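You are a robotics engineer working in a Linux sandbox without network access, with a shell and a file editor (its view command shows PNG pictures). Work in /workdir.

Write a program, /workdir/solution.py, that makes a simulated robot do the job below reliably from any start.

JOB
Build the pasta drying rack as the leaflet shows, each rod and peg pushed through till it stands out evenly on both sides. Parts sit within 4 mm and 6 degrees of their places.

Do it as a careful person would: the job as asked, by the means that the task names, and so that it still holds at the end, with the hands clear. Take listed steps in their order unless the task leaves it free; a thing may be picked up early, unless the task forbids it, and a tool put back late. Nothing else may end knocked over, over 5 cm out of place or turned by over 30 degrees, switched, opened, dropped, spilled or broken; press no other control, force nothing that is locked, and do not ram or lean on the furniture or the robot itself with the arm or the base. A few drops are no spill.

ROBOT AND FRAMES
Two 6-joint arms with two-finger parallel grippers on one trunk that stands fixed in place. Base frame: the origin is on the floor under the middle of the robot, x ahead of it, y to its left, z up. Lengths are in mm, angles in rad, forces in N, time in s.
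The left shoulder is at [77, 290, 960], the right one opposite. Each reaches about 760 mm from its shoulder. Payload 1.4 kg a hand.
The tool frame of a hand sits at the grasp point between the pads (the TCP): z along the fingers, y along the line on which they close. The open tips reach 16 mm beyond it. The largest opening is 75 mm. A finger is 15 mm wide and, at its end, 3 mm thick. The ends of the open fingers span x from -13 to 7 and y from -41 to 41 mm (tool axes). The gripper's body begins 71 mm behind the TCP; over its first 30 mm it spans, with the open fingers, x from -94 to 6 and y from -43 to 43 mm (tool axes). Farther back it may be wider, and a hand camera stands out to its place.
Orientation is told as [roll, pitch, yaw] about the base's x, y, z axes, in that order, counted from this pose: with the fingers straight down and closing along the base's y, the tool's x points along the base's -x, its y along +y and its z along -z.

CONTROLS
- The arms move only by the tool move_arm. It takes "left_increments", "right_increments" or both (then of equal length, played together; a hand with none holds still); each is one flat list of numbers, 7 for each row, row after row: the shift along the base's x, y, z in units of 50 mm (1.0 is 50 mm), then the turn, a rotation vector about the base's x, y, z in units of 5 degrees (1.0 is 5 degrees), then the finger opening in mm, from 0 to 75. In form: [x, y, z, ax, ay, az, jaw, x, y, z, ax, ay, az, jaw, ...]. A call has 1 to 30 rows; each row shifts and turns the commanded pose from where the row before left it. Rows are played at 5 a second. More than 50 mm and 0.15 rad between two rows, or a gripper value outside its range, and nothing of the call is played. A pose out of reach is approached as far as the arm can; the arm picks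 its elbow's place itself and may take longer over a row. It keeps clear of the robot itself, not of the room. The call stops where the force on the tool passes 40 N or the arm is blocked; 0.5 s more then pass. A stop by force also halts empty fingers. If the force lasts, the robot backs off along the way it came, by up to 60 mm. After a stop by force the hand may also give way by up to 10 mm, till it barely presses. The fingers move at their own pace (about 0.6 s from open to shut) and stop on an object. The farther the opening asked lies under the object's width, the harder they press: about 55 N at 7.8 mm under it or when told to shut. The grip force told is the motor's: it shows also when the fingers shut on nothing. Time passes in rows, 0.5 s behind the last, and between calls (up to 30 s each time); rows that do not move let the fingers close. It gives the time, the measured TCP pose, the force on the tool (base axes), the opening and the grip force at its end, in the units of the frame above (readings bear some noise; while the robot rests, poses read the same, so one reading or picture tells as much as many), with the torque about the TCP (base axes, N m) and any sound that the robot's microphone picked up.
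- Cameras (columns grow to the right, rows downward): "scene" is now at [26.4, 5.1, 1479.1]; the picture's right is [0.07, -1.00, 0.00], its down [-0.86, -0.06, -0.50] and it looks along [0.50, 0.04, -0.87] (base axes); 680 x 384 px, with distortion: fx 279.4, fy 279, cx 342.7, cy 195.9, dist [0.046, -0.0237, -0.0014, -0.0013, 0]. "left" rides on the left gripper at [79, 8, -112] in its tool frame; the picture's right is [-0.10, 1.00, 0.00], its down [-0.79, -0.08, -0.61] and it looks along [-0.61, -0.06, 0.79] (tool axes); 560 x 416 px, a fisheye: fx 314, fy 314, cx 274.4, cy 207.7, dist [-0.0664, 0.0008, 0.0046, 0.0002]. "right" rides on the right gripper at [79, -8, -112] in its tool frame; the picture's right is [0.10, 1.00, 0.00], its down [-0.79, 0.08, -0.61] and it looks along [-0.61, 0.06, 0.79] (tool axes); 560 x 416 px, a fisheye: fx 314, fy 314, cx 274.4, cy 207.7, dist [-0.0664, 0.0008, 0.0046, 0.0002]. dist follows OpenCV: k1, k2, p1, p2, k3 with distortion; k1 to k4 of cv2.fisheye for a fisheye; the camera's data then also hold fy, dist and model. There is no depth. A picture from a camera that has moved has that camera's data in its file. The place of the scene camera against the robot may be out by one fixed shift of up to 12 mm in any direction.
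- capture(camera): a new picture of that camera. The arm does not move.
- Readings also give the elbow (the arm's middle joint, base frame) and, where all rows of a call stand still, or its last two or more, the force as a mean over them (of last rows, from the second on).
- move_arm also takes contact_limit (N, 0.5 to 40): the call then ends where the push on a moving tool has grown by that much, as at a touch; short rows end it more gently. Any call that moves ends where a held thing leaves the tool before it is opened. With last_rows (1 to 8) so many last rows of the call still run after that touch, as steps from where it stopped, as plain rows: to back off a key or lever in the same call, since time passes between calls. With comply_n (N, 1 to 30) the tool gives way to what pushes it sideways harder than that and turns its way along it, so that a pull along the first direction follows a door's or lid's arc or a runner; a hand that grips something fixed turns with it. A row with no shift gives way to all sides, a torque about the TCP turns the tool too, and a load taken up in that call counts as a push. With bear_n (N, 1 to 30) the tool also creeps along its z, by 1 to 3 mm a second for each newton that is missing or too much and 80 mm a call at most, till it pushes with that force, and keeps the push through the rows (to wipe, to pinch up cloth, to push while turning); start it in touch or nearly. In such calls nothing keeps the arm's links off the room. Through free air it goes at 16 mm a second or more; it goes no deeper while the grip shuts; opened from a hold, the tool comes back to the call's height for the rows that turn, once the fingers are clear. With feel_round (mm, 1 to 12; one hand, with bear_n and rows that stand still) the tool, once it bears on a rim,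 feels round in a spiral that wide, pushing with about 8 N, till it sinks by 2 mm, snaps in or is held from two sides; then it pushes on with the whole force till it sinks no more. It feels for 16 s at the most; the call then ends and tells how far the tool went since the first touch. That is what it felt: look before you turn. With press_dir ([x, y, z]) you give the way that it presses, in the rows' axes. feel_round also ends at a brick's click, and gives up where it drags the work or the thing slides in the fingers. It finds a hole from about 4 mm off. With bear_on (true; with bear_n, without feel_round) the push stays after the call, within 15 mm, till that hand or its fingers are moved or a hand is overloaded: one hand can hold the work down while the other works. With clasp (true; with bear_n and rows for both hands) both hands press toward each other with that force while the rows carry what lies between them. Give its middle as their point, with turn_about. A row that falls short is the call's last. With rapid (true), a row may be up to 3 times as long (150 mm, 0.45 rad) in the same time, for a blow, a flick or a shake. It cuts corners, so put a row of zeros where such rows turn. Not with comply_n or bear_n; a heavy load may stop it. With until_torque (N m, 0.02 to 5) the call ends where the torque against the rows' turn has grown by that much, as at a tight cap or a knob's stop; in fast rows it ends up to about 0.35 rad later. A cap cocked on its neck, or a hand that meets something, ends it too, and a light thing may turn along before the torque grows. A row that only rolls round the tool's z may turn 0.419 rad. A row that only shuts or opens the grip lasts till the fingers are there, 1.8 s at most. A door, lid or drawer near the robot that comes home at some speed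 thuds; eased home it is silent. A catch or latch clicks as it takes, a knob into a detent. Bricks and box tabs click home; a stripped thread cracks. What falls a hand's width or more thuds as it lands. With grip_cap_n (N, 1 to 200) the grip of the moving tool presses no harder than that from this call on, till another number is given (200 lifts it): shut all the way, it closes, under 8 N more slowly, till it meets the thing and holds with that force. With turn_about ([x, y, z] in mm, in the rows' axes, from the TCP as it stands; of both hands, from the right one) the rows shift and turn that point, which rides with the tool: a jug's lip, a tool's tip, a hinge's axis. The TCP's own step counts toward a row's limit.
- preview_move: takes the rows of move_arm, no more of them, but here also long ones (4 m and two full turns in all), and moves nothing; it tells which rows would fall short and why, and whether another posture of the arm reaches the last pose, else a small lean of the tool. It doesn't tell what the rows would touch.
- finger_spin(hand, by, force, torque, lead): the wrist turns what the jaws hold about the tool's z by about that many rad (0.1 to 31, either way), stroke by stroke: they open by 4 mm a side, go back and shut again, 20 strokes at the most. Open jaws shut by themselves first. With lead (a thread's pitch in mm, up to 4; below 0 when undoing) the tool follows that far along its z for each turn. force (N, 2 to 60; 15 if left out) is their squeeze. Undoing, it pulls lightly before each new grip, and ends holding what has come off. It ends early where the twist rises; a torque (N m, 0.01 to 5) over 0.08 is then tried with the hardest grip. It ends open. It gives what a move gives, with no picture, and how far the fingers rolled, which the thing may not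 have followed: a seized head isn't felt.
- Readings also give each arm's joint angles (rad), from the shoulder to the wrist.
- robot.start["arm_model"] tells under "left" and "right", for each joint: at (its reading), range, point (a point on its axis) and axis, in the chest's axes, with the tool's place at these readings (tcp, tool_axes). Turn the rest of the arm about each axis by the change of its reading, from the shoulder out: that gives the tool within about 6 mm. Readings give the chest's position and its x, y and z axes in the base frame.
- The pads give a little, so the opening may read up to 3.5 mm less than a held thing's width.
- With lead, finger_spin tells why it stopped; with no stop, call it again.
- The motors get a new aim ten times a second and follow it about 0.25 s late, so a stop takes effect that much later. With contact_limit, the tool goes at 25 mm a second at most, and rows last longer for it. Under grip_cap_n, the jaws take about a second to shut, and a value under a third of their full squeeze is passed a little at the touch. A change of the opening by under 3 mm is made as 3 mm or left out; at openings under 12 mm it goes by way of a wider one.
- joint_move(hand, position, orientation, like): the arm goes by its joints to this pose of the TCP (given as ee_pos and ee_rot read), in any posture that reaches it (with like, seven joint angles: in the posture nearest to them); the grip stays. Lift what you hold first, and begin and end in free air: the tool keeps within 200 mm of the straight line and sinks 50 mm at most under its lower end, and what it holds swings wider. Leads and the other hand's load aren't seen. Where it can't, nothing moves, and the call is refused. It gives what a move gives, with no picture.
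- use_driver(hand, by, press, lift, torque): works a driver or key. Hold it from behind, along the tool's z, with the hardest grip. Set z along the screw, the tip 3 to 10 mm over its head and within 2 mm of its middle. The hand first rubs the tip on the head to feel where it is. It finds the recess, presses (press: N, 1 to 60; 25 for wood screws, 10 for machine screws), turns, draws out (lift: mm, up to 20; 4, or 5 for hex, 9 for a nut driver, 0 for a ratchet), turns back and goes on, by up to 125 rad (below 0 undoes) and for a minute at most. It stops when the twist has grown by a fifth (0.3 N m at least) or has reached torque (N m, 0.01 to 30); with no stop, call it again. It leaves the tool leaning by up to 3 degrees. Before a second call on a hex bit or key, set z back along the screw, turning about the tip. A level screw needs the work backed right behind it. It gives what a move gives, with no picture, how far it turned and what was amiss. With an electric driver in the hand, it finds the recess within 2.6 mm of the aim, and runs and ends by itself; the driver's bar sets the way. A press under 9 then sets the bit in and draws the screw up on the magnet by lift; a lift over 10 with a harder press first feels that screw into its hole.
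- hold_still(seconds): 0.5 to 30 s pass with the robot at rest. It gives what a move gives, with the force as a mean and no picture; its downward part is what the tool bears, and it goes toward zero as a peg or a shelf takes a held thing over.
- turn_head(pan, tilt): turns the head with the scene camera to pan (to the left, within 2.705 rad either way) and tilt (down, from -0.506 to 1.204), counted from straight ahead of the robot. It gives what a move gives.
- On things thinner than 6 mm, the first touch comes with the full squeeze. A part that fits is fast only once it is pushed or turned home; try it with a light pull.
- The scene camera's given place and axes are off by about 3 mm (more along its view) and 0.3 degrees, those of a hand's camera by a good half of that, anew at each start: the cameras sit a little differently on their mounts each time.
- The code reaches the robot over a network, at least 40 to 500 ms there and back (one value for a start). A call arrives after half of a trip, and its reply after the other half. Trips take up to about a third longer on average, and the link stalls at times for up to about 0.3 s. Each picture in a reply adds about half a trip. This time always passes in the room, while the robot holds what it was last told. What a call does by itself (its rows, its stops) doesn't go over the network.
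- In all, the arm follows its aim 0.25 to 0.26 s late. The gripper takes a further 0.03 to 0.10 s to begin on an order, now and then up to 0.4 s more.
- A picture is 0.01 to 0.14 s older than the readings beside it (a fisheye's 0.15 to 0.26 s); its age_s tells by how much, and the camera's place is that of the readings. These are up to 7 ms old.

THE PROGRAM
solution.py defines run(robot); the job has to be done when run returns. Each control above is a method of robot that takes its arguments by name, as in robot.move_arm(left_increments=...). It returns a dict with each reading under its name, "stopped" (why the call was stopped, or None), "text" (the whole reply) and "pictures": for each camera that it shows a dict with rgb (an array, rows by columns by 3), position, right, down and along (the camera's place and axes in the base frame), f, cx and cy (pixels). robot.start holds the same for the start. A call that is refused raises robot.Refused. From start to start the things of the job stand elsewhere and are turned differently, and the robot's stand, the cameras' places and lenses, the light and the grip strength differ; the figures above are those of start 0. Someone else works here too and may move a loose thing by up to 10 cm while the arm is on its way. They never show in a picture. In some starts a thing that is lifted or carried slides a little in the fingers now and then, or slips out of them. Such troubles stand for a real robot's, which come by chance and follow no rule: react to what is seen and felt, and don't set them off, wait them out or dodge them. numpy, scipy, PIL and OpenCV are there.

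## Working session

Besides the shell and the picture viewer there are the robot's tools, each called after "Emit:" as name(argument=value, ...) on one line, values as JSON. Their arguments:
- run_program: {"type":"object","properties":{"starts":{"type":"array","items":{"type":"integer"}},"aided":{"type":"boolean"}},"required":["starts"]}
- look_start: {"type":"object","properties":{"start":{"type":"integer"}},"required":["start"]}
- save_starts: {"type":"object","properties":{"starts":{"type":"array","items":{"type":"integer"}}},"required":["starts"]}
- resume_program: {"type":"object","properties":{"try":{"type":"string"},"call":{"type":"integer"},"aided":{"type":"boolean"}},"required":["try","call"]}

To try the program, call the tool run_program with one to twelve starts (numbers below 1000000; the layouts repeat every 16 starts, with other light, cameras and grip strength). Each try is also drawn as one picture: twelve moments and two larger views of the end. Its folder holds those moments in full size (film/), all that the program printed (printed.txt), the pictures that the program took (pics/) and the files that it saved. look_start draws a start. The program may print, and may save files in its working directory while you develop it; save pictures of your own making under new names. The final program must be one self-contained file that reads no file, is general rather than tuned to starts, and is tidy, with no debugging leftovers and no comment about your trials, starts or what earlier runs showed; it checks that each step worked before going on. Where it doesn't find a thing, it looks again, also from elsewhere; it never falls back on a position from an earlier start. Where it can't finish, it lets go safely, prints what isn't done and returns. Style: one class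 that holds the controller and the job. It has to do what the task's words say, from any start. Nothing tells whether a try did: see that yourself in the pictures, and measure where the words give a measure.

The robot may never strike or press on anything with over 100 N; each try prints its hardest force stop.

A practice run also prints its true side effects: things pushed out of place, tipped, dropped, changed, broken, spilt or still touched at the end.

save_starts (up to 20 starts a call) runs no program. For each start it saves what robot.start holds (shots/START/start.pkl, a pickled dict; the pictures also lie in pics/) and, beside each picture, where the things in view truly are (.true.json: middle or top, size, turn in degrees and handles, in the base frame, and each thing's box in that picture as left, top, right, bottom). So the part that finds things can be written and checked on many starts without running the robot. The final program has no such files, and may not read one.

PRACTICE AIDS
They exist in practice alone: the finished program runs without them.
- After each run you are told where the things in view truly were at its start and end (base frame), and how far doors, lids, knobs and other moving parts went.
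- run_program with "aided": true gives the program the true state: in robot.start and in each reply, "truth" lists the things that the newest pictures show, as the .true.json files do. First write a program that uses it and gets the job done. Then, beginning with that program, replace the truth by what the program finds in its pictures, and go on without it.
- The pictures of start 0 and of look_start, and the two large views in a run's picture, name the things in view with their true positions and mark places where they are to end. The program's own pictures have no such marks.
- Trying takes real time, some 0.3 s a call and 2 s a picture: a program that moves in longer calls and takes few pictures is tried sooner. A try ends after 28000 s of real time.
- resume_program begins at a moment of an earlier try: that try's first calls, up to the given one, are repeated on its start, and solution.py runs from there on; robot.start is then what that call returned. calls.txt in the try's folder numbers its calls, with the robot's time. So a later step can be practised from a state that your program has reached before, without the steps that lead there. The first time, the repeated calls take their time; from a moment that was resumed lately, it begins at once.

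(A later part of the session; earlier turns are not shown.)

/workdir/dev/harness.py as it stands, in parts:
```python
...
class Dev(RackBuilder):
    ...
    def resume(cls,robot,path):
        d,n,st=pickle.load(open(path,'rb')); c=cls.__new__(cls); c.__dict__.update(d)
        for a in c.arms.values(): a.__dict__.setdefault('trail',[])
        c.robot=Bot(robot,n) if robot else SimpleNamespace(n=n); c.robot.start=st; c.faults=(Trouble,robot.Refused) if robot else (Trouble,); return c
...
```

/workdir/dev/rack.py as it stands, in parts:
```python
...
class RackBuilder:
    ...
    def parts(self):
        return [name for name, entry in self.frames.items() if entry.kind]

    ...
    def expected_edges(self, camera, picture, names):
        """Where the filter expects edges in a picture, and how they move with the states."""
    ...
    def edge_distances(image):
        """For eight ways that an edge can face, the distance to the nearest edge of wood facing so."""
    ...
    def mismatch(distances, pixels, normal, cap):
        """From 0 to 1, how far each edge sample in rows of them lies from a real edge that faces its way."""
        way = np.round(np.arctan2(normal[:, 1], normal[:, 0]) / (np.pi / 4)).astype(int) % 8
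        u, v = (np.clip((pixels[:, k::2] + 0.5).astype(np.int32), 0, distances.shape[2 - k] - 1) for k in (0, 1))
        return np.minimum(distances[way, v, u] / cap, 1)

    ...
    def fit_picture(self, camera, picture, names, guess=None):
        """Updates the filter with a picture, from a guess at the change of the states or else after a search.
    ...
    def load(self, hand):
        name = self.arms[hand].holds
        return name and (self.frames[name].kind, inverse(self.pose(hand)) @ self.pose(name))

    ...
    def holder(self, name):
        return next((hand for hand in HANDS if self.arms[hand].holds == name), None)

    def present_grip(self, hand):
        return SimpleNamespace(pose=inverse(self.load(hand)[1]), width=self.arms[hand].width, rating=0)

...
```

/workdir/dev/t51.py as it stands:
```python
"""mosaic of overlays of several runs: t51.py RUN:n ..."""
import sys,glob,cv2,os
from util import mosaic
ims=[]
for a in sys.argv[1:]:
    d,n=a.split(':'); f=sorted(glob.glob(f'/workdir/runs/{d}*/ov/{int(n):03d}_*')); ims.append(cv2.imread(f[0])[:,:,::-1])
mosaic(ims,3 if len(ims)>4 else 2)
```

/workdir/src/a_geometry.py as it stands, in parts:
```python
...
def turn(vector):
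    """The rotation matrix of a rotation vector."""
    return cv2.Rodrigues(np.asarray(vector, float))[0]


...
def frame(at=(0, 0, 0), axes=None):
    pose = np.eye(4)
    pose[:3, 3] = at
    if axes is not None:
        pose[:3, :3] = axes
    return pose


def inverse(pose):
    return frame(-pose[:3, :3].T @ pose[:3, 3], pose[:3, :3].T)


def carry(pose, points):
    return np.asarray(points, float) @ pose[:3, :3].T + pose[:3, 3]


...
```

View /workdir/pics/m.png

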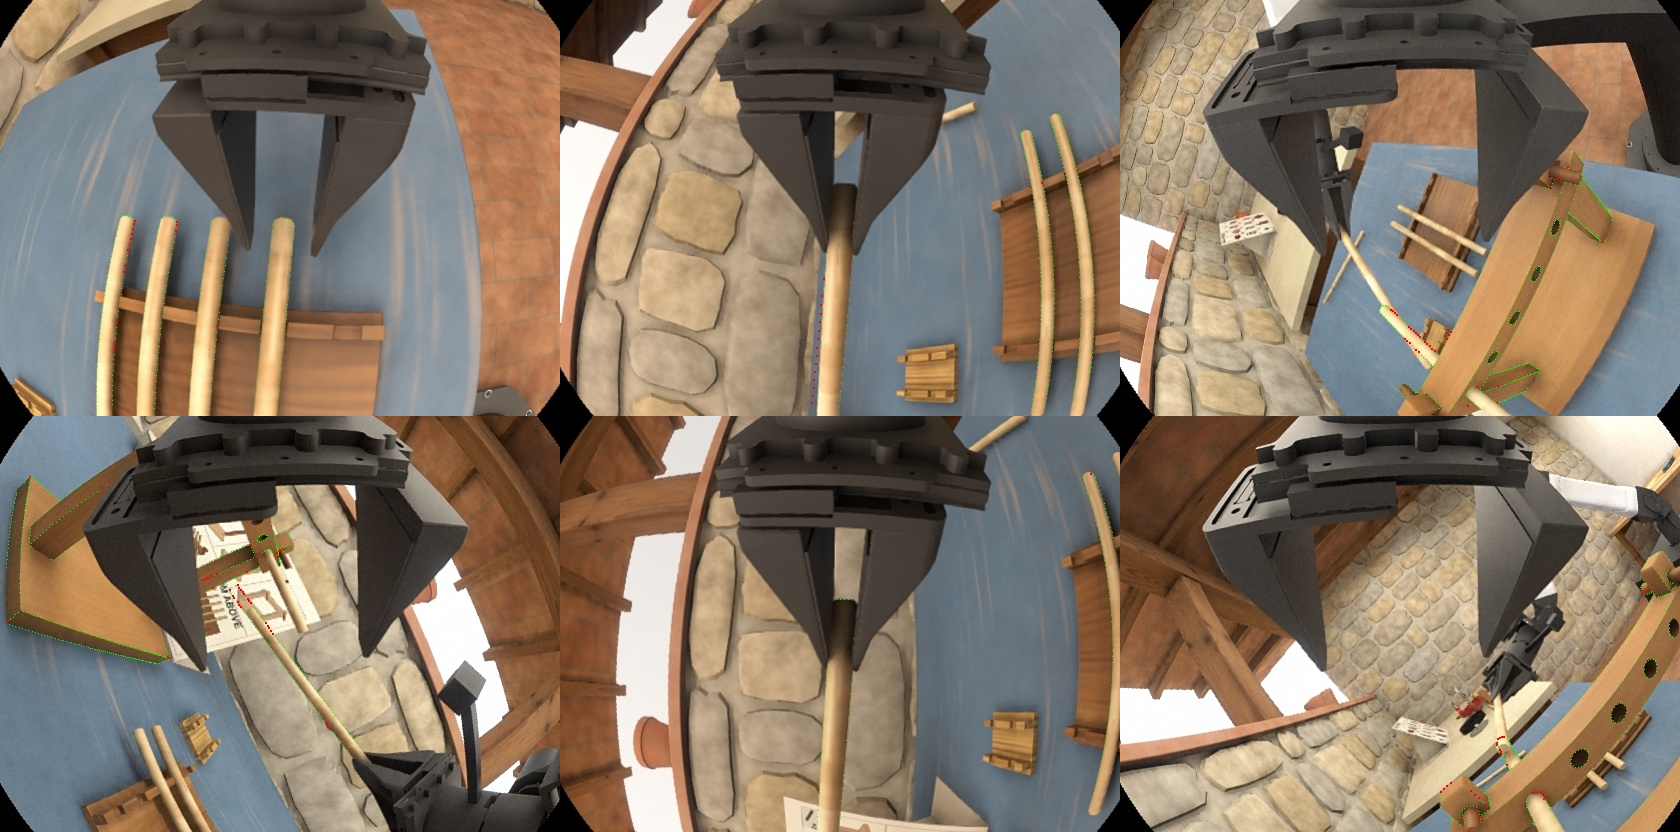

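```bash
cd /workdir/dev; export OMP_NUM_THREADS=1 OPENBLAS_NUM_THREADS=1; cat > t61.py <<'EOF'
"""rod grips: place, lean, gap, and the swivel between pick and the first tip line after the sights"""
import sys,glob,re
from harness import *
rows=[]
for d in sorted(sum([glob.glob(f'/workdir/runs/{a}*') for a in sys.argv[1:]],[])):
    try: L=open(d+'/log.txt').read().splitlines()
    except: continue
    for i,l in enumerate(L):
        m=re.match(r"\[(\d+)\] closed (rod \d) ([\d.]+)",l)
        if not m: continue
        n=int(m[1]); sees=sorted(int(os.path.basename(f)[3:-4]) for f in glob.glob(d+'/ck/see*.pkl')); sees=[s for s in sees if s>n]
        a=Dev.resume(None,f'{d}/ck/see{sees[0]}.pkl'); h=a.holder(m[2])
        if not h: continue
        g=a.present_grip(h).pose; A=a.load(h)[1]; sw=[]
        for s in sees[1:9]:
            b=Dev.resume(None,f'{d}/ck/see{s}.pkl')
            if b.holder(m[2])!=h or b.arms[h].squeeze==LIGHT_GRIP: break
            B=b.load(h)[1]; sw.append(np.degrees(np.cross(A[:3,1],B[:3,1])[1]))
        lean=np.degrees(np.arcsin(g[1,2])); tip=carry(A,130*EY)
        depth=16+carry(inverse(g),carry(g,16*EZ)*(0,1,0))[2]*0-carry(A,carry(g,12*EZ)*(0,1,0))[2]
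        rows.append((os.path.basename(d),n,h[0],round(g[1,3]),round(lean),'-' if tip[0]<0 else '+',float(m[3]),round(depth,1),np.round(sw,1)))
import collections
for r in rows:
    if len(r[-1]) and np.abs(r[-1]).max()>4: print(*r)
S=collections.defaultdict(list)
for r in rows:
    if len(r[-1]): S[(r[3]<-80,r[5],r[6])].append(np.abs(r[-1][:4]).max())
for k in sorted(S): print(k,len(S[k]),np.round(np.percentile(S[k],[50,100]),1))
EOF
python t61.py 044 045 050 052
```

```text
050_start204 321 r -104 0 + 10.7 8.5 [-2.9 -6.9 -6.7 -6.7 -6.7 -6.7 -6.6 -6.6]
052_start214 463 r -50 0 + 10.8 7.2 [ -4.1  -4.1 -10.9 -11.  -11.  -11.  -11.  -10.9]
052_start217 437 r -107 15 + 10.8 9.6 [ -1.4  -1.4  -2.4  -2.4 -19.9 -20.5 -20.5 -20.5]
052_start218 407 r -106 0 + 10.7 9.6 [ -5.4  -9.5  -9.5  -9.6 -13.9 -13.1 -13.4 -13.3]
052_start221 428 r -108 15 - 10.7 8.0 [3.8 2.  2.  2.  9.4 8.6 8.8 8.8]
(False, '+', 10.5) 1 [1.7 1.7]
(False, '+', 10.7) 4 [0.2 0.8]
(False, '+', 10.8) 7 [ 0.5 11. ]
(False, '-', 10.4) 2 [0.3 0.4]
(False, '-', 10.5) 1 [0.3 0.3]
(False, '-', 10.6) 3 [0.8 0.8]
(False, '-', 10.7) 1 [1.1 1.1]
(True, '+', 10.5) 8 [0.5 0.9]
(True, '+', 10.6) 32 [0.6 2.1]
(True, '+', 10.7) 38 [0.6 9.6]
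(True, '+', 10.8) 35 [0.6 2.4]
(True, '+', 10.9) 3 [1.4 1.7]
(True, '-', 10.4) 4 [0.4 0.7]
(True, '-', 10.5) 3 [0.5 1.1]
(True, '-', 10.6) 12 [0.7 1.5]
(True, '-', 10.7) 28 [0.9 3.8]
(True, '-', 10.8) 14 [0.8 1.9]
```

```bash
cd /workdir; cat src/c_filter.py
```

```text
    # ---------------------------------------------------------------- the filter

    def add_frame(self, name, parent, pose, spread, kind=None):
        """Takes a frame into the filter, with its pose in its parent and that pose's spread."""
        if name not in self.frames:
            self.frames[name] = SimpleNamespace(span=self.add_states(6))
        entry = self.frames[name]
        entry.parent, entry.pose, entry.kind = parent, pose, kind
        self.cov[entry.span, :] = self.cov[:, entry.span] = 0
        self.loosen(name, spread)

    def add_states(self, count):
        first = len(self.cov)
        self.cov = np.pad(self.cov, (0, count))
        return slice(first, first + count)

    def loosen(self, name, spread, about=(0, 0, 0)):
        """Allows that a frame has moved: shifts (mm) and turns (degrees) in its own axes."""
        span, lever = self.frames[name].span, adjoint(frame(about))
        self.cov[span, span] += lever @ np.diag((np.array(spread, float) * (1, 1, 1, DEG, DEG, DEG)) ** 2) @ lever.T

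    def locate(self, name):
        """A frame's pose in the base frame, and how its small motions follow from the states."""
        entry = self.frames[name]
        pose, slope = self.locate(entry.parent) if entry.parent else (np.eye(4), np.zeros((6, len(self.cov))))
        if name in HANDS:
            arm = self.arms[name]
            tool, points, axes = arm_chain(name, arm.joints + arm.errors)
            slope[:, arm.span] = adjoint(pose) @ np.c_[np.cross(points, axes), axes].T
            pose = pose @ tool
        pose = pose @ entry.pose
        slope[:, entry.span] += adjoint(pose)
        return pose, slope

    def pose(self, name):
        return self.locate(name)[0]

    def relation(self, name, to, at=(0, 0, 0)):
        """The pose of a point of one frame in another, and its slope in that point's axes."""
        (pose, slope), (origin, origin_slope) = self.locate(name), self.locate(to)
        pose = pose @ frame(at)
        return inverse(origin) @ pose, adjoint(inverse(pose)) @ (slope - origin_slope)

    def doubt(self, name, to, at=(0, 0, 0)):
        slope = self.relation(name, to, at)[1]
        return np.sqrt(np.maximum(np.einsum("ij,jk,ik->i", slope, self.cov, slope), 0))

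    def attach(self, name, parent, twin=np.eye(4)):
        """From now on the frame rides on another one. A symmetry (twin) renames its axes."""
        entry, (pose, slope) = self.frames[name], self.relation(name, parent)
        change = np.eye(len(self.cov))
        change[entry.span] = adjoint(inverse(twin)) @ slope
        self.cov, entry.parent, entry.pose = change @ self.cov @ change.T, parent, pose @ twin

    def snapshot(self):
        return {n: f.pose for n, f in self.frames.items()}, {h: a.errors for h, a in self.arms.items()}

    def apply(self, snapshot, step):
        for name, pose in snapshot[0].items():
            self.frames[name].pose = pose @ nudge(step[self.frames[name].span])
        for hand, errors in snapshot[1].items():
            self.arms[hand].errors = errors + step[self.arms[hand].span]

    def assume(self, name, to, pose, spread, at=(0, 0, 0)):
        """Feeds in that a point of a frame has a known pose in another; None leaves an axis free."""
        known = [i for i, s in enumerate(spread) if s is not None]
        noise = np.array([spread[i] * (1 if i < 3 else DEG) for i in known])
        actual, slope = self.relation(name, to, at)
        miss, slope = offset(inverse(actual) @ pose)[known], slope[known]
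        gain = self.cov @ slope.T @ np.linalg.inv(slope @ self.cov @ slope.T + np.diag(noise ** 2))
        self.apply(self.snapshot(), gain @ miss)
        self.cov = self.cov - gain @ slope @ self.cov
        self.cov = (self.cov + self.cov.T) / 2

    def follow_arm(self, hand, joints):
        """Takes in new joint readings; the farther an arm went, the less its old error holds."""
        arm, entry = self.arms[hand], self.frames[hand]
        way, arm.joints = np.abs(joints - arm.joints), joints
        if way.max() < 0.003:
            return
        self.cov[arm.span, arm.span] += np.diag(JOINT_PLAY ** 2 * np.minimum(way / 0.3, 1))
        keep = np.exp(-way.sum() / 0.6)
        entry.pose = nudge(keep * offset(entry.pose))
        self.cov[entry.span, :] *= keep
        self.cov[:, entry.span] *= keep
        self.loosen(hand, np.sqrt(1 - keep ** 2) * TOOL_WANDER + (0.1, 0.1, 0.1, 0.03, 0.03, 0.03), about=(0, 0, -100))

    # ---------------------------------------------------------------- seeing

    def parts(self):
        return [name for name, entry in self.frames.items() if entry.kind]

    def hand_solids(self, hand, tool, gap):
        """The fingers, the gripper's body and the camera of a hand at a pose."""
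        fingers = [moved_solid(tool @ frame(EY * side * gap / 2), FINGERS[side]) for side in (-1, 1)]
        camera = moved_solid(tool @ self.frames[hand + " camera"].pose, CAMERA_BOX.solids[0])
        return fingers + [moved_solid(tool, planes) for planes in PALM.solids] + [camera]

    def screens(self, camera, poses):
        """What can hide an edge from a camera: solids with margins, and the arms' links."""
        solids, links = [], []
        for name, pose in poses.items():
            if self.frames[name].kind:
                solids += [(moved_solid(pose, planes), -0.4) for planes in SHAPES[self.frames[name].kind].solids]
        for hand in HANDS:
            own = self.hand_solids(hand, poses[hand], self.arms[hand].gap)
            if hand == camera:
                solids += [(planes, 1.0) for planes in own[:3]]
            else:
                solids += [(planes, 2.0) for planes in own[:2]] + [(planes, 6.0) for planes in own[2:]]
                links.append(link_centres(hand, self.arms[hand].joints))
        return solids, np.vstack(links)

    @staticmethod
    def unhidden(screens, eye, points):
        solids, links = screens
        seen = np.ones(len(points), bool)
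        for planes, margin in solids:
            seen &= ~hides(planes, eye, points, margin)
        rays, centres = points - eye, links - eye
        share = np.clip(rays @ centres.T / (rays * rays).sum(1)[:, None], 0, 1)
        return seen & (np.linalg.norm(share[..., None] * rays[:, None] - centres, axis=2) > 50).all(1)

    @staticmethod
    def facing_edges(kind, eye):
        """The edge samples of a shape that face an eye: point, direction, way into the part, length, crease."""
        rows = SHAPES[kind].edges
        point, along, face, other, length, code = *np.split(rows[:, :12], 4, 1), rows[:, 12], rows[:, 13]
        view = unit(eye - point)
        a, b = (view * face).sum(1), (view * other).sum(1)
        crease = np.minimum(a, b) > 0.1 * (code == 2)
        shown = np.where(code == 1, a > 0.2, (np.maximum(a, b) > 0.1) & ((code == 0) | ~crease))
        sliver = np.where(code == 0, (np.minimum(a, b) > 0) & (np.minimum(a, b) < 0.07), False)
        keep = shown & ~sliver
        found = [point[keep], along[keep], -(face + other)[keep], length[keep], (crease & (code == 0))[keep]]
        found[2][(code == 1)[keep]] = -other[keep & (code == 1)]
        if kind in ROUND:
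            radius, half = ROUND[kind]
            toward, distance = unit(eye * (1, 0, 1)), max(np.hypot(eye[0], eye[2]), radius * 1.5)
            ticks = np.arange(3 - half, half - 2.9, 4.0)[:, None] * EY
            for side in (-1, 1):
                out = radius / distance * toward + side * np.sqrt(1 - (radius / distance) ** 2) * np.cross(EY, toward)
                count = len(ticks)
                more = [ticks + radius * out, np.tile(EY, (count, 1)), np.tile(-out, (count, 1)),
                        np.full(count, 4.0), np.zeros(count, bool)]
                found = [np.concatenate(pair) for pair in zip(found, more)]
        return found

    def expected_edges(self, camera, picture, names):
        """Where the filter expects edges in a picture, and how they move with the states."""
        located = {name: self.locate(name) for name in self.parts() + list(HANDS)}
        view, view_slope = self.locate(camera + " camera")
        screens, into = self.screens(camera, {n: pose for n, (pose, _) in located.items()}), inverse(view)
        rows = []
        for index, name in enumerate(names):
            pose = located[name][0]
            point, along, inward, length, crease = self.facing_edges(self.frames[name].kind, carry(inverse(pose), view[:3, 3]))
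            rows.append(np.c_[carry(pose, point), along @ pose[:3, :3].T, inward @ pose[:3, :3].T, length, crease,
                              np.full(len(point), index)])
        rows = np.vstack(rows)
        local = carry(into, rows[:, :3])
        rows = rows[in_view(picture, project(picture, local)) & (local[:, 2] > 25)]
        rows = rows[self.unhidden(screens, view[:3, 3], rows[:, :3])]
        points, owner = rows[:, :3], rows[:, 11].astype(int)
        pixels = project(picture, carry(into, points))
        by_point = np.stack([project(picture, carry(into, points + 0.01 * axis)) - pixels for axis in np.eye(3)], -1) / 0.01
        along, inward = (np.einsum("nij,nj->ni", by_point, rows[:, k:k + 3]) for k in (3, 6))
        normal = unit(along[:, ::-1] * (1, -1))
        normal *= np.where((normal * inward).sum(1) > 0, -1, 1)[:, None]
        by_motion = np.concatenate([by_point, np.cross(points[:, None], by_point)], 2)
        slope, end = np.zeros((len(rows), 2, len(self.cov))), np.zeros(len(rows), bool)
        for index, name in enumerate(names):
            own = owner == index
            slope[own] = by_motion[own] @ (located[name][1] - view_slope)
            if self.frames[name].kind in ROUND:
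                end[own] = np.abs((unit(by_point[own] @ located[name][0][:3, 1]) * normal[own]).sum(1)) > 0.6
        return SimpleNamespace(pixels=pixels, normal=normal, slope=slope, owner=owner, crease=rows[:, 10] > 0, end=end,
                               length=np.linalg.norm(along, axis=1) * rows[:, 9])

    @staticmethod
    def find_edges(image, wood, edges, reach):
        """For each expected edge, how far out along its normal a fitting one lies, and how strong it is."""
        ticks = np.arange(-np.ceil(reach.max()) - 3, np.ceil(reach.max()) + 3.1, 0.5)
        line = edges.pixels[:, None] + ticks[None, :, None] * edges.normal[:, None]
        across = edges.normal[:, None, ::-1] * (1, -1)
        profile = sum(colours_at(image, line + k * across) for k in (-1.2, 0, 1.2)) / 3
        strength = 2 * np.linalg.norm(gaussian_filter1d(profile, 1.4, axis=1, order=1), axis=2)
        wooden = sum(colours_at(wood, line + k * across) for k in (-1.2, 0, 1.2)) > 1.4
        middle = strength[:, 4:-4]
        peak = (middle > strength[:, 3:-5]) & (middle >= strength[:, 5:-3]) & (middle > 2.5) & wooden[:, :-8]
        peak &= wooden[:, 8:] | ~edges.crease[:, None]
        spread = ticks[4:-4] / reach[:, None]
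        score = peak * np.sqrt(np.minimum(middle, 30)) * np.exp(-1.2 * spread ** 2) * (np.abs(spread) <= 1)
        rows, best = np.arange(len(score)), score.argmax(1) + 4
        a, b, c = (strength[rows, best + k] for k in (-1, 0, 1))
        return ticks[best] + 0.25 * (a - c) / np.minimum(a - 2 * b + c, -1e-6), b * (score.max(1) > 0)

    @staticmethod
    def edge_distances(image):
        """For eight ways that an edge can face, the distance to the nearest edge of wood facing so."""
        smooth = cv2.GaussianBlur(image, (0, 0), 0.9)
        dx, dy = cv2.Sobel(smooth, cv2.CV_32F, 1, 0), cv2.Sobel(smooth, cv2.CV_32F, 0, 1)
        channel = (dx * dx + dy * dy).argmax(2)[..., None]
        dx, dy = (np.take_along_axis(d, channel, 2)[..., 0] for d in (dx, dy))
        v, u = np.nonzero(cv2.Canny(dx.astype(np.int16), dy.astype(np.int16), 22, 45, L2gradient=True))
        pixels, normal = np.c_[u, v], unit(np.c_[dx[v, u], dy[v, u]])
        pixels, normal = np.vstack([pixels, pixels]), np.vstack([normal, -normal])
        wooden = colours_at(wood_in(image), (pixels - 2.5 * normal)[:32000, None])[:, 0] > 0.7
        pixels, normal = pixels[:32000][wooden], normal[:32000][wooden]
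        maps = np.ones((8, *image.shape[:2]), np.uint8)
        for way in range(8):
            facing = normal @ (np.cos(way * np.pi / 4), np.sin(way * np.pi / 4)) > 0.85
            maps[way, pixels[facing, 1], pixels[facing, 0]] = 0
        return np.array([cv2.distanceTransform(m, cv2.DIST_L2, 3) for m in maps])

    @staticmethod
    def mismatch(distances, pixels, normal, cap):
        """From 0 to 1, how far each edge sample in rows of them lies from a real edge that faces its way."""
        way = np.round(np.arctan2(normal[:, 1], normal[:, 0]) / (np.pi / 4)).astype(int) % 8
        u, v = (np.clip((pixels[:, k::2] + 0.5).astype(np.int32), 0, distances.shape[2 - k] - 1) for k in (0, 1))
        return np.minimum(distances[way, v, u] / cap, 1)

    def search_states(self, distances, edges, start):
        """A sampling search, within the filter's doubt, for states that lay the expected edges on real ones."""
        count, weight = 350, edges.length * (1 + 5 * edges.end)
        chosen = np.searchsorted(np.cumsum(weight), (np.arange(count) + 0.5) * weight.sum() / count)
        values, vectors = np.linalg.eigh(self.cov)
        root = vectors * np.sqrt(np.maximum(values, 0))
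        flow = edges.slope[chosen].reshape(2 * count, -1)
        squares, modes = np.linalg.eigh((flow @ root).T @ (flow @ root) / count)
        sizes = np.sqrt(np.maximum(squares[::-1], 1e-9))
        basis = root @ modes[:, ::-1][:, :np.clip((sizes > 0.4).sum(), 2, 14)]
        origin, flow = edges.pixels[chosen].ravel() - flow @ start, flow @ basis
        draws = self.random.normal(0, 1.2, (2500, basis.shape[1]))
        for cap in np.geomspace(np.clip(sizes[0], 4, 14), 2.5, 8):
            cost = self.mismatch(distances, origin + draws @ flow.T, edges.normal[chosen], cap).mean(1) + 0.004 * (draws ** 2).sum(1)
            best = draws[np.argsort(cost)[:40]]
            parents = best[self.random.integers(0, 40, (3, 700))]
            jitter = self.random.normal(0, 1, parents[0].shape) * np.minimum(0.25 * cap / sizes[:basis.shape[1]], 0.4)
            draws = np.vstack([best, parents[0] + 0.5 * (parents[1] - parents[2]) + jitter])
        return basis @ best[0]

    def search_ends(self, distances, edges, cov):
        """A change of the states that slides rods and pegs till their ends lie on real edges."""
        change = np.zeros(len(cov))
        for owner in np.unique(edges.owner[edges.end]):
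            own = edges.end & (edges.owner == owner)
            slope = np.einsum("ni,nij->nj", edges.normal[own], edges.slope[own])
            doubt = np.sqrt(np.maximum(((slope @ cov) * slope).sum(1), 0.01))
            sigmas = np.linspace(-3.5, 3.5, 2 * int(7 * doubt.max()) + 3)
            changes = change + sigmas[:, None] * (cov @ slope[doubt.argmax()]) / doubt.max()
            pixels = edges.pixels[own].ravel() + changes @ edges.slope[own].reshape(-1, len(cov)).T
            cost = self.mismatch(distances, pixels, edges.normal[own], 2.5).mean(1) + 0.025 * sigmas ** 2
            if cost.min() < 0.7:
                change = changes[cost.argmin()]
        return change

    def fit_picture(self, camera, picture, names, guess=None):
        """Updates the filter with a picture, from a guess at the change of the states or else after a search.
        Gives that change and, for each part, the share of its expected edges that was found,
        their length in pixels, and the length found of a round part's ends less that not found."""
        image, prior, result = picture["rgb"].astype(np.float32), self.snapshot(), dict.fromkeys(names, Match(0, 0, 0))
        cov, wood, distances = self.cov, wood_in(image), self.edge_distances(image)
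        step = np.zeros(len(cov)) if guess is None else guess
        self.apply(prior, step)
        for stage, reach in list(enumerate((None, None, 5.0, 3.5, 2.5, 2.0)))[0 if guess is None else 2:]:
            edges = self.expected_edges(camera, picture, names)
            if len(edges.pixels) < 12:
                self.apply(prior, 0 * step)
                return 0 * step, result
            slope = np.einsum("ni,nij->nj", edges.normal, edges.slope)
            doubt = np.sqrt(np.maximum(((slope @ self.cov) * slope).sum(1), 0))
            if reach is None:
                if max(np.percentile(doubt, 90), (doubt * edges.end).max()) > (7.0 if stage else 2.0):
                    step = self.search_states(distances, edges, step)
                    self.apply(prior, step)
                continue
            if stage == 4:
                change = self.search_ends(distances, edges, cov)
                step, edges.pixels = step + change, edges.pixels + edges.slope @ change
            miss, strength = self.find_edges(image, wood, edges, np.minimum(1.8 + 3 * doubt, reach))
            strength *= ~edges.end | (stage >= 4)
            weight = np.minimum(edges.length / 6, 1) * (strength > 0) / (0.6 ** 2 + (4 / np.maximum(strength, 1)) ** 2)
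            bulge = (edges.owner[:, None] == np.arange(len(names))) * ~edges.crease[:, None] * 0.25
            target, left = miss + slope @ step, miss
            for _ in range(4):
                robust = weight / (1 + (left / (0.22 * reach)) ** 2) ** 1.5
                coupling, own = slope.T @ (robust[:, None] * bulge), 1 + robust @ bulge ** 2
                information = slope.T @ (robust[:, None] * slope) - coupling @ (coupling / own).T
                pull = slope.T @ (robust * target) - coupling @ ((robust * target) @ bulge / own)
                cov = np.linalg.solve(np.eye(len(step)) + self.cov @ information, self.cov)
                step = cov @ pull
                left = target - slope @ step
                left = left - bulge @ ((robust * left) @ bulge / own)
            self.apply(prior, step)
        self.cov = (cov + cov.T) / 2
        good = (strength > 0) & (np.abs(left) < 0.9)
        for index, name in enumerate(names):
            length = edges.length * (edges.owner == index)
            result[name] = Match(length @ good / max(length.sum(), 1), length.sum(), length @ (edges.end * (2 * good - 1)))
        self.last_fit = (edges, good, miss)
        return step, result
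```

```bash
cd /workdir; cat src/e_motion.py; cat dev/refit.py
```

```text
    # ---------------------------------------------------------------- moving

    def joints_for(self, hand, pose):
        """The joint readings at which a hand truly has a pose, and the room left there (mm, below 0: none)."""
        joints, reach = arm_joints(hand, inverse(self.frames[hand + " root"].pose) @ pose @ inverse(self.frames[hand].pose))
        joints = joints - self.arms[hand].errors
        return joints, np.minimum(reach, 150 * np.minimum(joints - JOINT_LOW, JOINT_HIGH - joints).min(-1))

    def pose_for(self, hand, joints):
        return self.frames[hand + " root"].pose @ arm_pose(hand, joints + self.arms[hand].errors) @ self.frames[hand].pose

    def play(self, hand, aims, **options):
        """Sends the arm through aims, given as the tool's poses in its readings. Gives why it stopped, or None."""
        arm, rows = self.arms[hand], []
        for aim in aims:
            step = np.r_[aim[:3, 3] - arm.command[:3, 3], turn_of(aim @ inverse(arm.command))]
            count = 1 + int(max(np.linalg.norm(step[:3]) / 48, np.linalg.norm(step[3:]) / 0.14))
            rows += [np.r_[step[:3] / 50 / count, step[3:] / (5 * DEG) / count, arm.jaw]] * count
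            arm.command = aim
        for first in range(0, len(rows), 30):
            increments = {hand + "_increments": np.ravel(rows[first:first + 30]).tolist()}
            self.take_reading(self.robot.move_arm(**increments, **options))
            if self.reading["stopped"] or "out of reach" in self.reading["text"]:
                arm.command, arm.drag = self.read_tool(hand), np.zeros(6)
                return self.reading["stopped"] or SHORT
        return None

    def follow(self, hand, path, learn=0.0):
        """Moves through joint readings, aiming ahead by the joints' friction. In free air, a share (learn)
        of what the arm misses at the end is made up for in later moves."""
        arm, aims = self.arms[hand], []
        for before, joints in zip([arm.joints, *path], path):
            arm.drag = np.clip(arm.drag + (joints - before) / 0.003, -1, 1)
            aims.append(arm_pose(hand, joints + FRICTION_LAG * arm.drag))
        stopped = self.play(hand, aims + aims[-1:] * 2)
        arm.command = blend(arm.command, arm_pose(hand, arm.joints + FRICTION_LAG * arm.drag), learn)
        return stopped

    def line(self, hand, pose, step=12.0, learn=0.0, wiggle=0.0):
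        """Moves the hand straight to a pose, by a step (mm) in each row; with a wiggle (mm), in a screw round that line."""
        start = self.pose(hand)
        change, way = offset(inverse(start) @ pose), unit(pose[:3, 3] - start[:3, 3])
        count = 1 + int(max(np.linalg.norm(change[:3]), 300 * np.linalg.norm(change[3:])) / step)
        aside = wiggle * unit(np.cross(way, self.random.normal(size=3)))
        poses = [shifted(blend(start, pose, k / count), turn(k * way) @ aside) for k in range(1, count)]
        path, room = self.joints_for(hand, np.array(poses + [pose]))
        return self.follow(hand, path[:max(1, np.cumprod(room > -2).sum())], learn)

    def stroke(self, hand, pose, way, back=25.0, learn=1.0):
        """Backs off and runs up to a pose along a way. Small moves stick, but the same stroke ends alike each time."""
        path = self.joints_for(hand, np.array([shifted(pose, -share * back * way) for share in (1, 0.65, 0.3, 0)]))[0]
        run = path[-1] - path[0]
        start = path[0] - np.where(run < 0, -1, 1) * np.maximum(RUN_UP - np.abs(run), 0)
        return self.follow(hand, [(self.arms[hand].joints + start) / 2, start, start, start, *path[1:]], learn)

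    def set_jaw(self, hand, jaw, squeeze=200):
        arm, order = self.arms[hand], (float(np.clip(jaw, 0, 75)), squeeze)
        if order != (arm.jaw, arm.squeeze):
            arm.jaw, arm.squeeze = order
            self.play(hand, [arm.command] * 4, grip_cap_n=squeeze)

    def body(self, hand, gap, load=None):
        """A hand's solids, all but the fingers with some to spare, and points on them, in its own axes.
        A load is the kind and pose of a held part."""
        solids = self.hand_solids(hand, np.eye(4), gap)
        solids[2:] = [planes - (0, 0, 0, 7) for planes in solids[2:]]
        points = [finger_skin(side) + EY * side * gap / 2 for side in (-1, 1)]
        points += [PALM.skin[::7], carry(self.frames[hand + " camera"].pose, CAMERA_BOX.skin[::3])]
        if load:
            solids += [moved_solid(load[1], planes) for planes in SHAPES[load[0]].solids]
            points.append(carry(load[1], SHAPES[load[0]].skin[::3]))
        points = np.vstack(points)
        size = max(len(planes) for planes in solids)
        return SimpleNamespace(planes=np.vstack([np.resize(planes, (size, 4)) for planes in solids]), count=len(solids),
                               points=points, low=points.min(0)[:, None] - 7, high=points.max(0)[:, None] + 7)

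    def load(self, hand):
        name = self.arms[hand].holds
        return name and (self.frames[name].kind, inverse(self.pose(hand)) @ self.pose(name))

    def arm_points(self, hand, joints, body, berth=0.0):
        """An arm as an obstacle: points, each with a radius."""
        points, links = carry(self.pose_for(hand, joints), body.points), link_centres(hand, joints)
        return np.r_[np.c_[points, np.full(len(points), berth)], np.c_[links, np.full(len(links), LINK_RADIUS + berth)]]

    def obstacles(self, ignore=(), arm=None, berth=15.0):
        """Points on the things on the table, and on an arm if one is named."""
        things = [(self.frames[name].kind, self.pose(name)) for name in self.parts() if name not in ignore]
        points = np.vstack([PLATFORM] + [carry(pose, SHAPES[kind].skin) for kind, pose in things + list(self.rests.items())])
        points = points[points[:, 2] > self.frames["table"].pose[2, 3] + 2]
        points = np.r_[np.c_[points, np.zeros(len(points))], np.c_[self.leaflet, np.full(len(self.leaflet), 8)]]
        if arm:
            points = np.r_[points, self.arm_points(arm, self.arms[arm].joints, self.body(arm, self.arms[arm].gap), berth)]
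        return np.asfortranarray(points)

    @staticmethod
    def body_clearance(body, tool, obstacles, most):
        into, radius = inverse(tool), obstacles[:, 3]
        local = into[:3, :3] @ obstacles[:, :3].T + into[:3, 3:]
        near = np.maximum(body.low - local, local - body.high).max(0) - radius < most
        if not near.any():
            return most
        depth = (body.planes[:, :3] @ local[:, near] + body.planes[:, 3:]).reshape(body.count, -1, near.sum())
        return min(most, (depth.max(1).min(0) - radius[near]).min())

    def clearance(self, hand, joints, body, obstacles, most=40.0):
        """How far an arm with its hand stays from the obstacles and the table, which the fingers may graze."""
        tool, links = self.pose_for(hand, joints), link_centres(hand, joints)
        least = min(most, (body.points @ tool[2, :3]).min() + tool[2, 3] - self.frames["table"].pose[2, 3] + 3)
        least = self.body_clearance(body, tool, np.column_stack([links[:6], np.full(6, LINK_RADIUS)]), least)
        least = self.body_clearance(body, tool, obstacles, least)
        low, high = links[1:].min(0)[:, None], links[1:].max(0)[:, None]
        near = obstacles[np.maximum(low - obstacles.T[:3], obstacles.T[:3] - high).max(0) - obstacles[:, 3] < LINK_RADIUS + least]
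        return (cdist(links[1:], near[:, :3]) - near[:, 3] - LINK_RADIUS).min(initial=least)

    def route(self, hand, goal, berth, effort):
        """A free way to joint readings, as the corners of straight legs. The corners of the last ways serve again."""
        arm = self.arms[hand]
        body, obstacles = self.body(hand, arm.gap, self.load(hand)), self.obstacles([arm.holds], OTHER[hand], berth)
        nodes = [arm.joints, goal]
        ends = [(joints, self.clearance(hand, joints, body, obstacles)) for joints in nodes]

        def free(start, end, margin):
            length, share = max(np.abs(end - start) @ JOINT_LEVER, 1), 0.0
            while share < 1:
                joints = start + share * (end - start)
                need = min([margin] + [room - 2 + 0.06 * np.abs(joints - near) @ JOINT_LEVER for near, room in ends])
                room = self.clearance(hand, joints, body, obstacles, 60)
                if room < need:
                    return False
                share += max(1.5 * room, 15) / length
            return True

        for pose in [self.pose_for(hand, joints) for joints in nodes]:
            back = -pose[:3, 2]
            vias = [shifted(pose, up * EZ + out * back) for up, out in product((0, 55, 130, 220), (0, 20, 55, 120))][1:]
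            vias += [via @ nudge(self.random.normal(0, (15, 15, 15, 0.12, 0.12, 0.12))) for via in vias]
            nodes += [joints for joints, room in zip(*self.joints_for(hand, np.array(vias))) if room > 5]
        nodes += arm.trail
        for share in self.random.uniform(0, 1, 90):
            joints = arm.joints + share * (goal - arm.joints) + self.random.normal((0, -0.35, 0, -0.1, 0, 0), 0.3)
            if self.joints_for(hand, self.pose_for(hand, joints))[1] > 10 and joints[2] > 0.6:
                nodes.append(joints)
        for margin, tries in ((30, 100), (15, 400), (7, 600)):
            lengths, checked = cdist(nodes * JOINT_LEVER, nodes * JOINT_LEVER) + 60, set()
            for _ in range(int(effort * tries)):
                before, way = dijkstra(lengths, indices=0, return_predecessors=True)[1], [1]
                while way[0] > 0:
                    way.insert(0, before[way[0]])
                if way[0] < 0:
                    break
                for leg in [(k, k) for k in way] + list(zip(way, way[1:])):
                    if leg not in checked and not free(nodes[leg[0]], nodes[leg[1]], margin):
                        lengths[leg if leg[0] != leg[1] else leg[0]] = np.inf
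                        break
                    checked.add(leg)
                else:
                    arm.trail = ([nodes[k] for k in way] + arm.trail)[:14]
                    return [nodes[k] for k in way]
        return None

    def travel(self, hand, pose, legs=None, make_room=True):
        """Takes a hand to a pose by a free way, with a wider berth for the other arm if the robot holds it back.
        If there is none, the other hand makes room, unless it holds something."""
        arm, goal, other = self.arms[hand], self.joints_for(hand, pose)[0], OTHER[hand]
        may_move = make_room and not self.arms[other].holds
        for attempt in range(6):
            if np.abs(goal - arm.joints).max() < (0.08 if attempt else 0.02):
                return
            legs = legs or self.route(hand, goal, 15.0 + 12 * attempt, 0.5 if may_move else 2)
            if may_move and (legs is None or attempt > 1):
                self.travel(other, parking_pose(other), make_room=False)
                return self.travel(hand, pose, make_room=False)
            if legs is None:
                raise Trouble(f"no free way for the {hand} hand")
            path = []
            for start, end in zip(legs, legs[1:]):
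                count = 2 + int(np.linalg.norm((end - start) * JOINT_LEVER) / 28)
                path += [start + (end - start) * (1 - np.cos(np.pi * (k + 1) / count)) / 2 for k in range(count)]
            if self.follow(hand, path, 0.6) not in (None, SHORT):
                raise Trouble(f"the {hand} arm was stopped on its way")
            legs = None
        raise Trouble(f"the {hand} arm did not get to its goal")

    def park(self, *hands):
        for hand in hands:
            if np.abs(self.pose(hand) - parking_pose(hand)).max() > 40:
                self.travel(hand, parking_pose(hand))
"""python refit.py RUN N [wanted,..] [zoom cx cy half]: redo a see offline"""
from harness import *
import sys
def load(run,n):
    d=glob.glob(f'/workdir/runs/{run}*')[0]
    c=Dev.resume(None,f'{d}/ck/see{n}.pkl'); r=pickle.load(open(f'{d}/ck/pic{n}.pkl','rb'))
    cam=list(r['pictures'])[0]; c.picture=r['pictures'][cam]; c.keep=False
    return c,cam,r
if __name__=='__main__':
    os.chdir('/tmp')
    c,cam,r=load(sys.argv[1],int(sys.argv[2])); W=sys.argv[3].split(',') if len(sys.argv)>3 else []
    pic=c.picture; e=c.expected_edges(cam,pic,c.parts()); z=4
    a=overlay(c,cam,pic,z,(e,np.ones(len(e.pixels),bool),None))
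    before={n:c.pose(n) for n in W}
    print(c.see(cam,W,fresh=False),{k:np.round(v,2) for k,v in c.fits.items() if v.length>20})
    for n in W: print(n,offset(inverse(before[n])@c.pose(n))*(1,1,1,57,57,57))
    c.fit_picture(cam,pic,c.parts()); b=overlay(c,cam,pic,z)
    u,v=project(pic,carry(inverse(c.pose(cam+' camera')),c.pose(W[0])[:3,3])); u,v=(559-u)*z,(415-v)*z; H=int(sys.argv[4])*z if len(sys.argv)>4 else 90*z
    u,v=int(np.clip(u,H,560*z-H)),int(np.clip(v,H,416*z-H))
    mosaic([x[v-H:v+H,u-H:u+H] for x in (a,b)],2)
```

```bash
cd /workdir/dev; export OMP_NUM_THREADS=1 OPENBLAS_NUM_THREADS=1; cat > t62.py <<'EOF'
"""swivel scan of a held rod in pictures: t62.py RUN name n..."""
from refit import *
os.chdir('/tmp')
run,name=sys.argv[1:3]; ref=None
for n in map(int,sys.argv[3:]):
    c,cam,r=load(run,n); c.note=lambda *w:None
    h=c.holder(name); e=c.frames[name]; start=e.pose
    if ref is None: ref=start
    # let the picture settle the camera on the other parts
    others=[p for p in c.parts() if p!=name and c.frames[p].kind not in ROUND]
    if cam!=h: c.fit_picture(cam,c.picture,others)
    D=c.edge_distances(c.picture['rgb'].astype(np.float32)); res=[]
    for a in np.arange(-36,36.1,1.0):
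        e.pose=frame(PINCH,turn(EY*a*DEG))@frame(-PINCH)@ref
        ed=c.expected_edges(cam,c.picture,[name])
        if len(ed.length)<3: res.append((0,a,0)); continue
        f=ed.length*(1-2*c.mismatch(D,ed.pixels.reshape(1,-1),ed.normal,3.5)[0]); res.append((f.sum(),a,ed.length.sum()))
    res.sort(reverse=True)
    print(n,cam,'now %.1f'%np.degrees(np.cross(ref[:3,1],start[:3,1])[1]),' '.join('%.0f:%.0f/%.0f'%(a,s,l) for s,a,l in res[:5]))
EOF
python t62.py 052_start217 "rod 4" 440 443 445 448 451 455 457 459 461 464 468 471 473 475 478; python t62.py 052_start217 "rod 2" 597 600 602 604 611 613 615 617;  python t62.py 052_start218 "rod 2" 410 413 415 417 420; python t62.py 052_start221 "rod 3" 431 434 436 438 441 445
```

```text
440 right now 0.0 -25:277/330 -24:265/328 -26:259/331 -27:258/327 -28:252/328
443 left now -1.4 -36:-172/226 -35:-174/228 13:-176/225 12:-178/228 15:-181/218
445 left now -1.4 -25:-25/255 0:-33/145 -24:-35/251 -26:-42/258 -23:-42/247
448 left now -2.4 32:-2/5 36:-3/3 33:-3/4 34:-3/4 35:-3/4
451 left now -2.4 -24:223/386 -23:208/389 -25:151/383 -22:81/392 -26:52/380
455 right now -19.9 -27:261/327 -29:258/329 -28:256/328 -26:242/331 -25:241/330
457 left now -20.5 5:-56/226 4:-59/220 -28:-62/125 -29:-63/130 3:-67/215
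459 left now -20.5 -31:7/144 -30:1/146 -32:-5/141 -29:-17/150 -33:-19/140
461 left now -20.5 23:-56/178 22:-57/176 24:-59/176 21:-64/178 20:-68/176
464 left now -20.5 -22:130/358 -23:105/356 -24:104/357 -25:79/358 -21:78/357
468 right now -21.7 -29:257/329 -27:242/327 -30:241/329 -28:236/328 -31:231/329
471 left now -22.1 -24:-46/235 35:-66/297 34:-67/297 33:-88/297 36:-97/294
473 left now -22.1 -34:-2/164 -33:-19/167 35:-31/188 -35:-38/164 34:-39/192
475 left now -22.1 -34:-55/187 35:-72/254 36:-81/251 34:-82/254 -35:-83/192
478 left now -22.1 -17:63/334 -18:60/338 -19:59/328 -21:58/327 -20:58/329
597 right now 0.0 0:220/331 1:209/331 2:199/331 -1:194/330 -3:176/324
600 left now 0.6 35:54/243 34:40/239 36:-17/252 32:-32/237 33:-35/236
602 left now 0.6 27:-3/46 26:-7/46 28:-15/47 30:-23/45 31:-23/45
604 left now 0.6 25:18/197 26:-8/199 24:-37/194 23:-48/190 27:-53/205
611 right now 1.2 0:235/331 1:224/331 2:219/331 -1:209/330 3:199/331
613 left now 0.8 29:-53/152 25:-54/137 26:-54/141 28:-69/153 27:-74/149
615 left now 0.8 25:-56/186 20:-86/173 -19:-101/138 19:-102/170 -18:-103/140
617 left now 0.8 31:32/172 30:23/170 29:-48/164 32:-49/171 28:-93/160
410 right now 0.0 -23:215/336 -25:214/331 -24:213/333 -22:209/334 -21:208/333
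413 left now -5.4 -16:76/298 -13:49/290 -17:40/301 2:29/246 -11:22/281
415 left now -9.5 -11:19/211 -10:-26/207 -12:-37/215 16:-65/116 -16:-71/230
417 left now -9.5 -16:58/218 -17:32/220 -23:29/224 -18:26/222 -22:19/227
420 left now -9.6 -19:25/429 -18:24/430 -20:-72/429 -17:-96/430 27:-97/101
431 right now 0.0 -35:52/91 -36:49/91 -30:42/109 -34:42/97 -29:36/115
434 left now 3.8 11:5/128 7:-1/123 10:-7/131 8:-12/123 -18:-12/105
436 left now 2.0 11:94/177 8:49/170 -4:19/131 12:4/177 7:2/169
438 left now 2.0 11:67/212 12:25/216 8:19/209 -7:12/121 -6:9/127
441 left now 2.0 13:89/414 14:53/411 11:36/418 15:29/409 12:26/416
445 right now 9.4 -34:14/97 -33:12/81 -13:9/149 -28:8/115 -22:8/128
```

```bash
cd /workdir/dev; python t51.py 052_start217:591 052_start217:597 052_start217:600 052_start217:604 052_start217:617 052_start217:634
```

```text
(no output)
```

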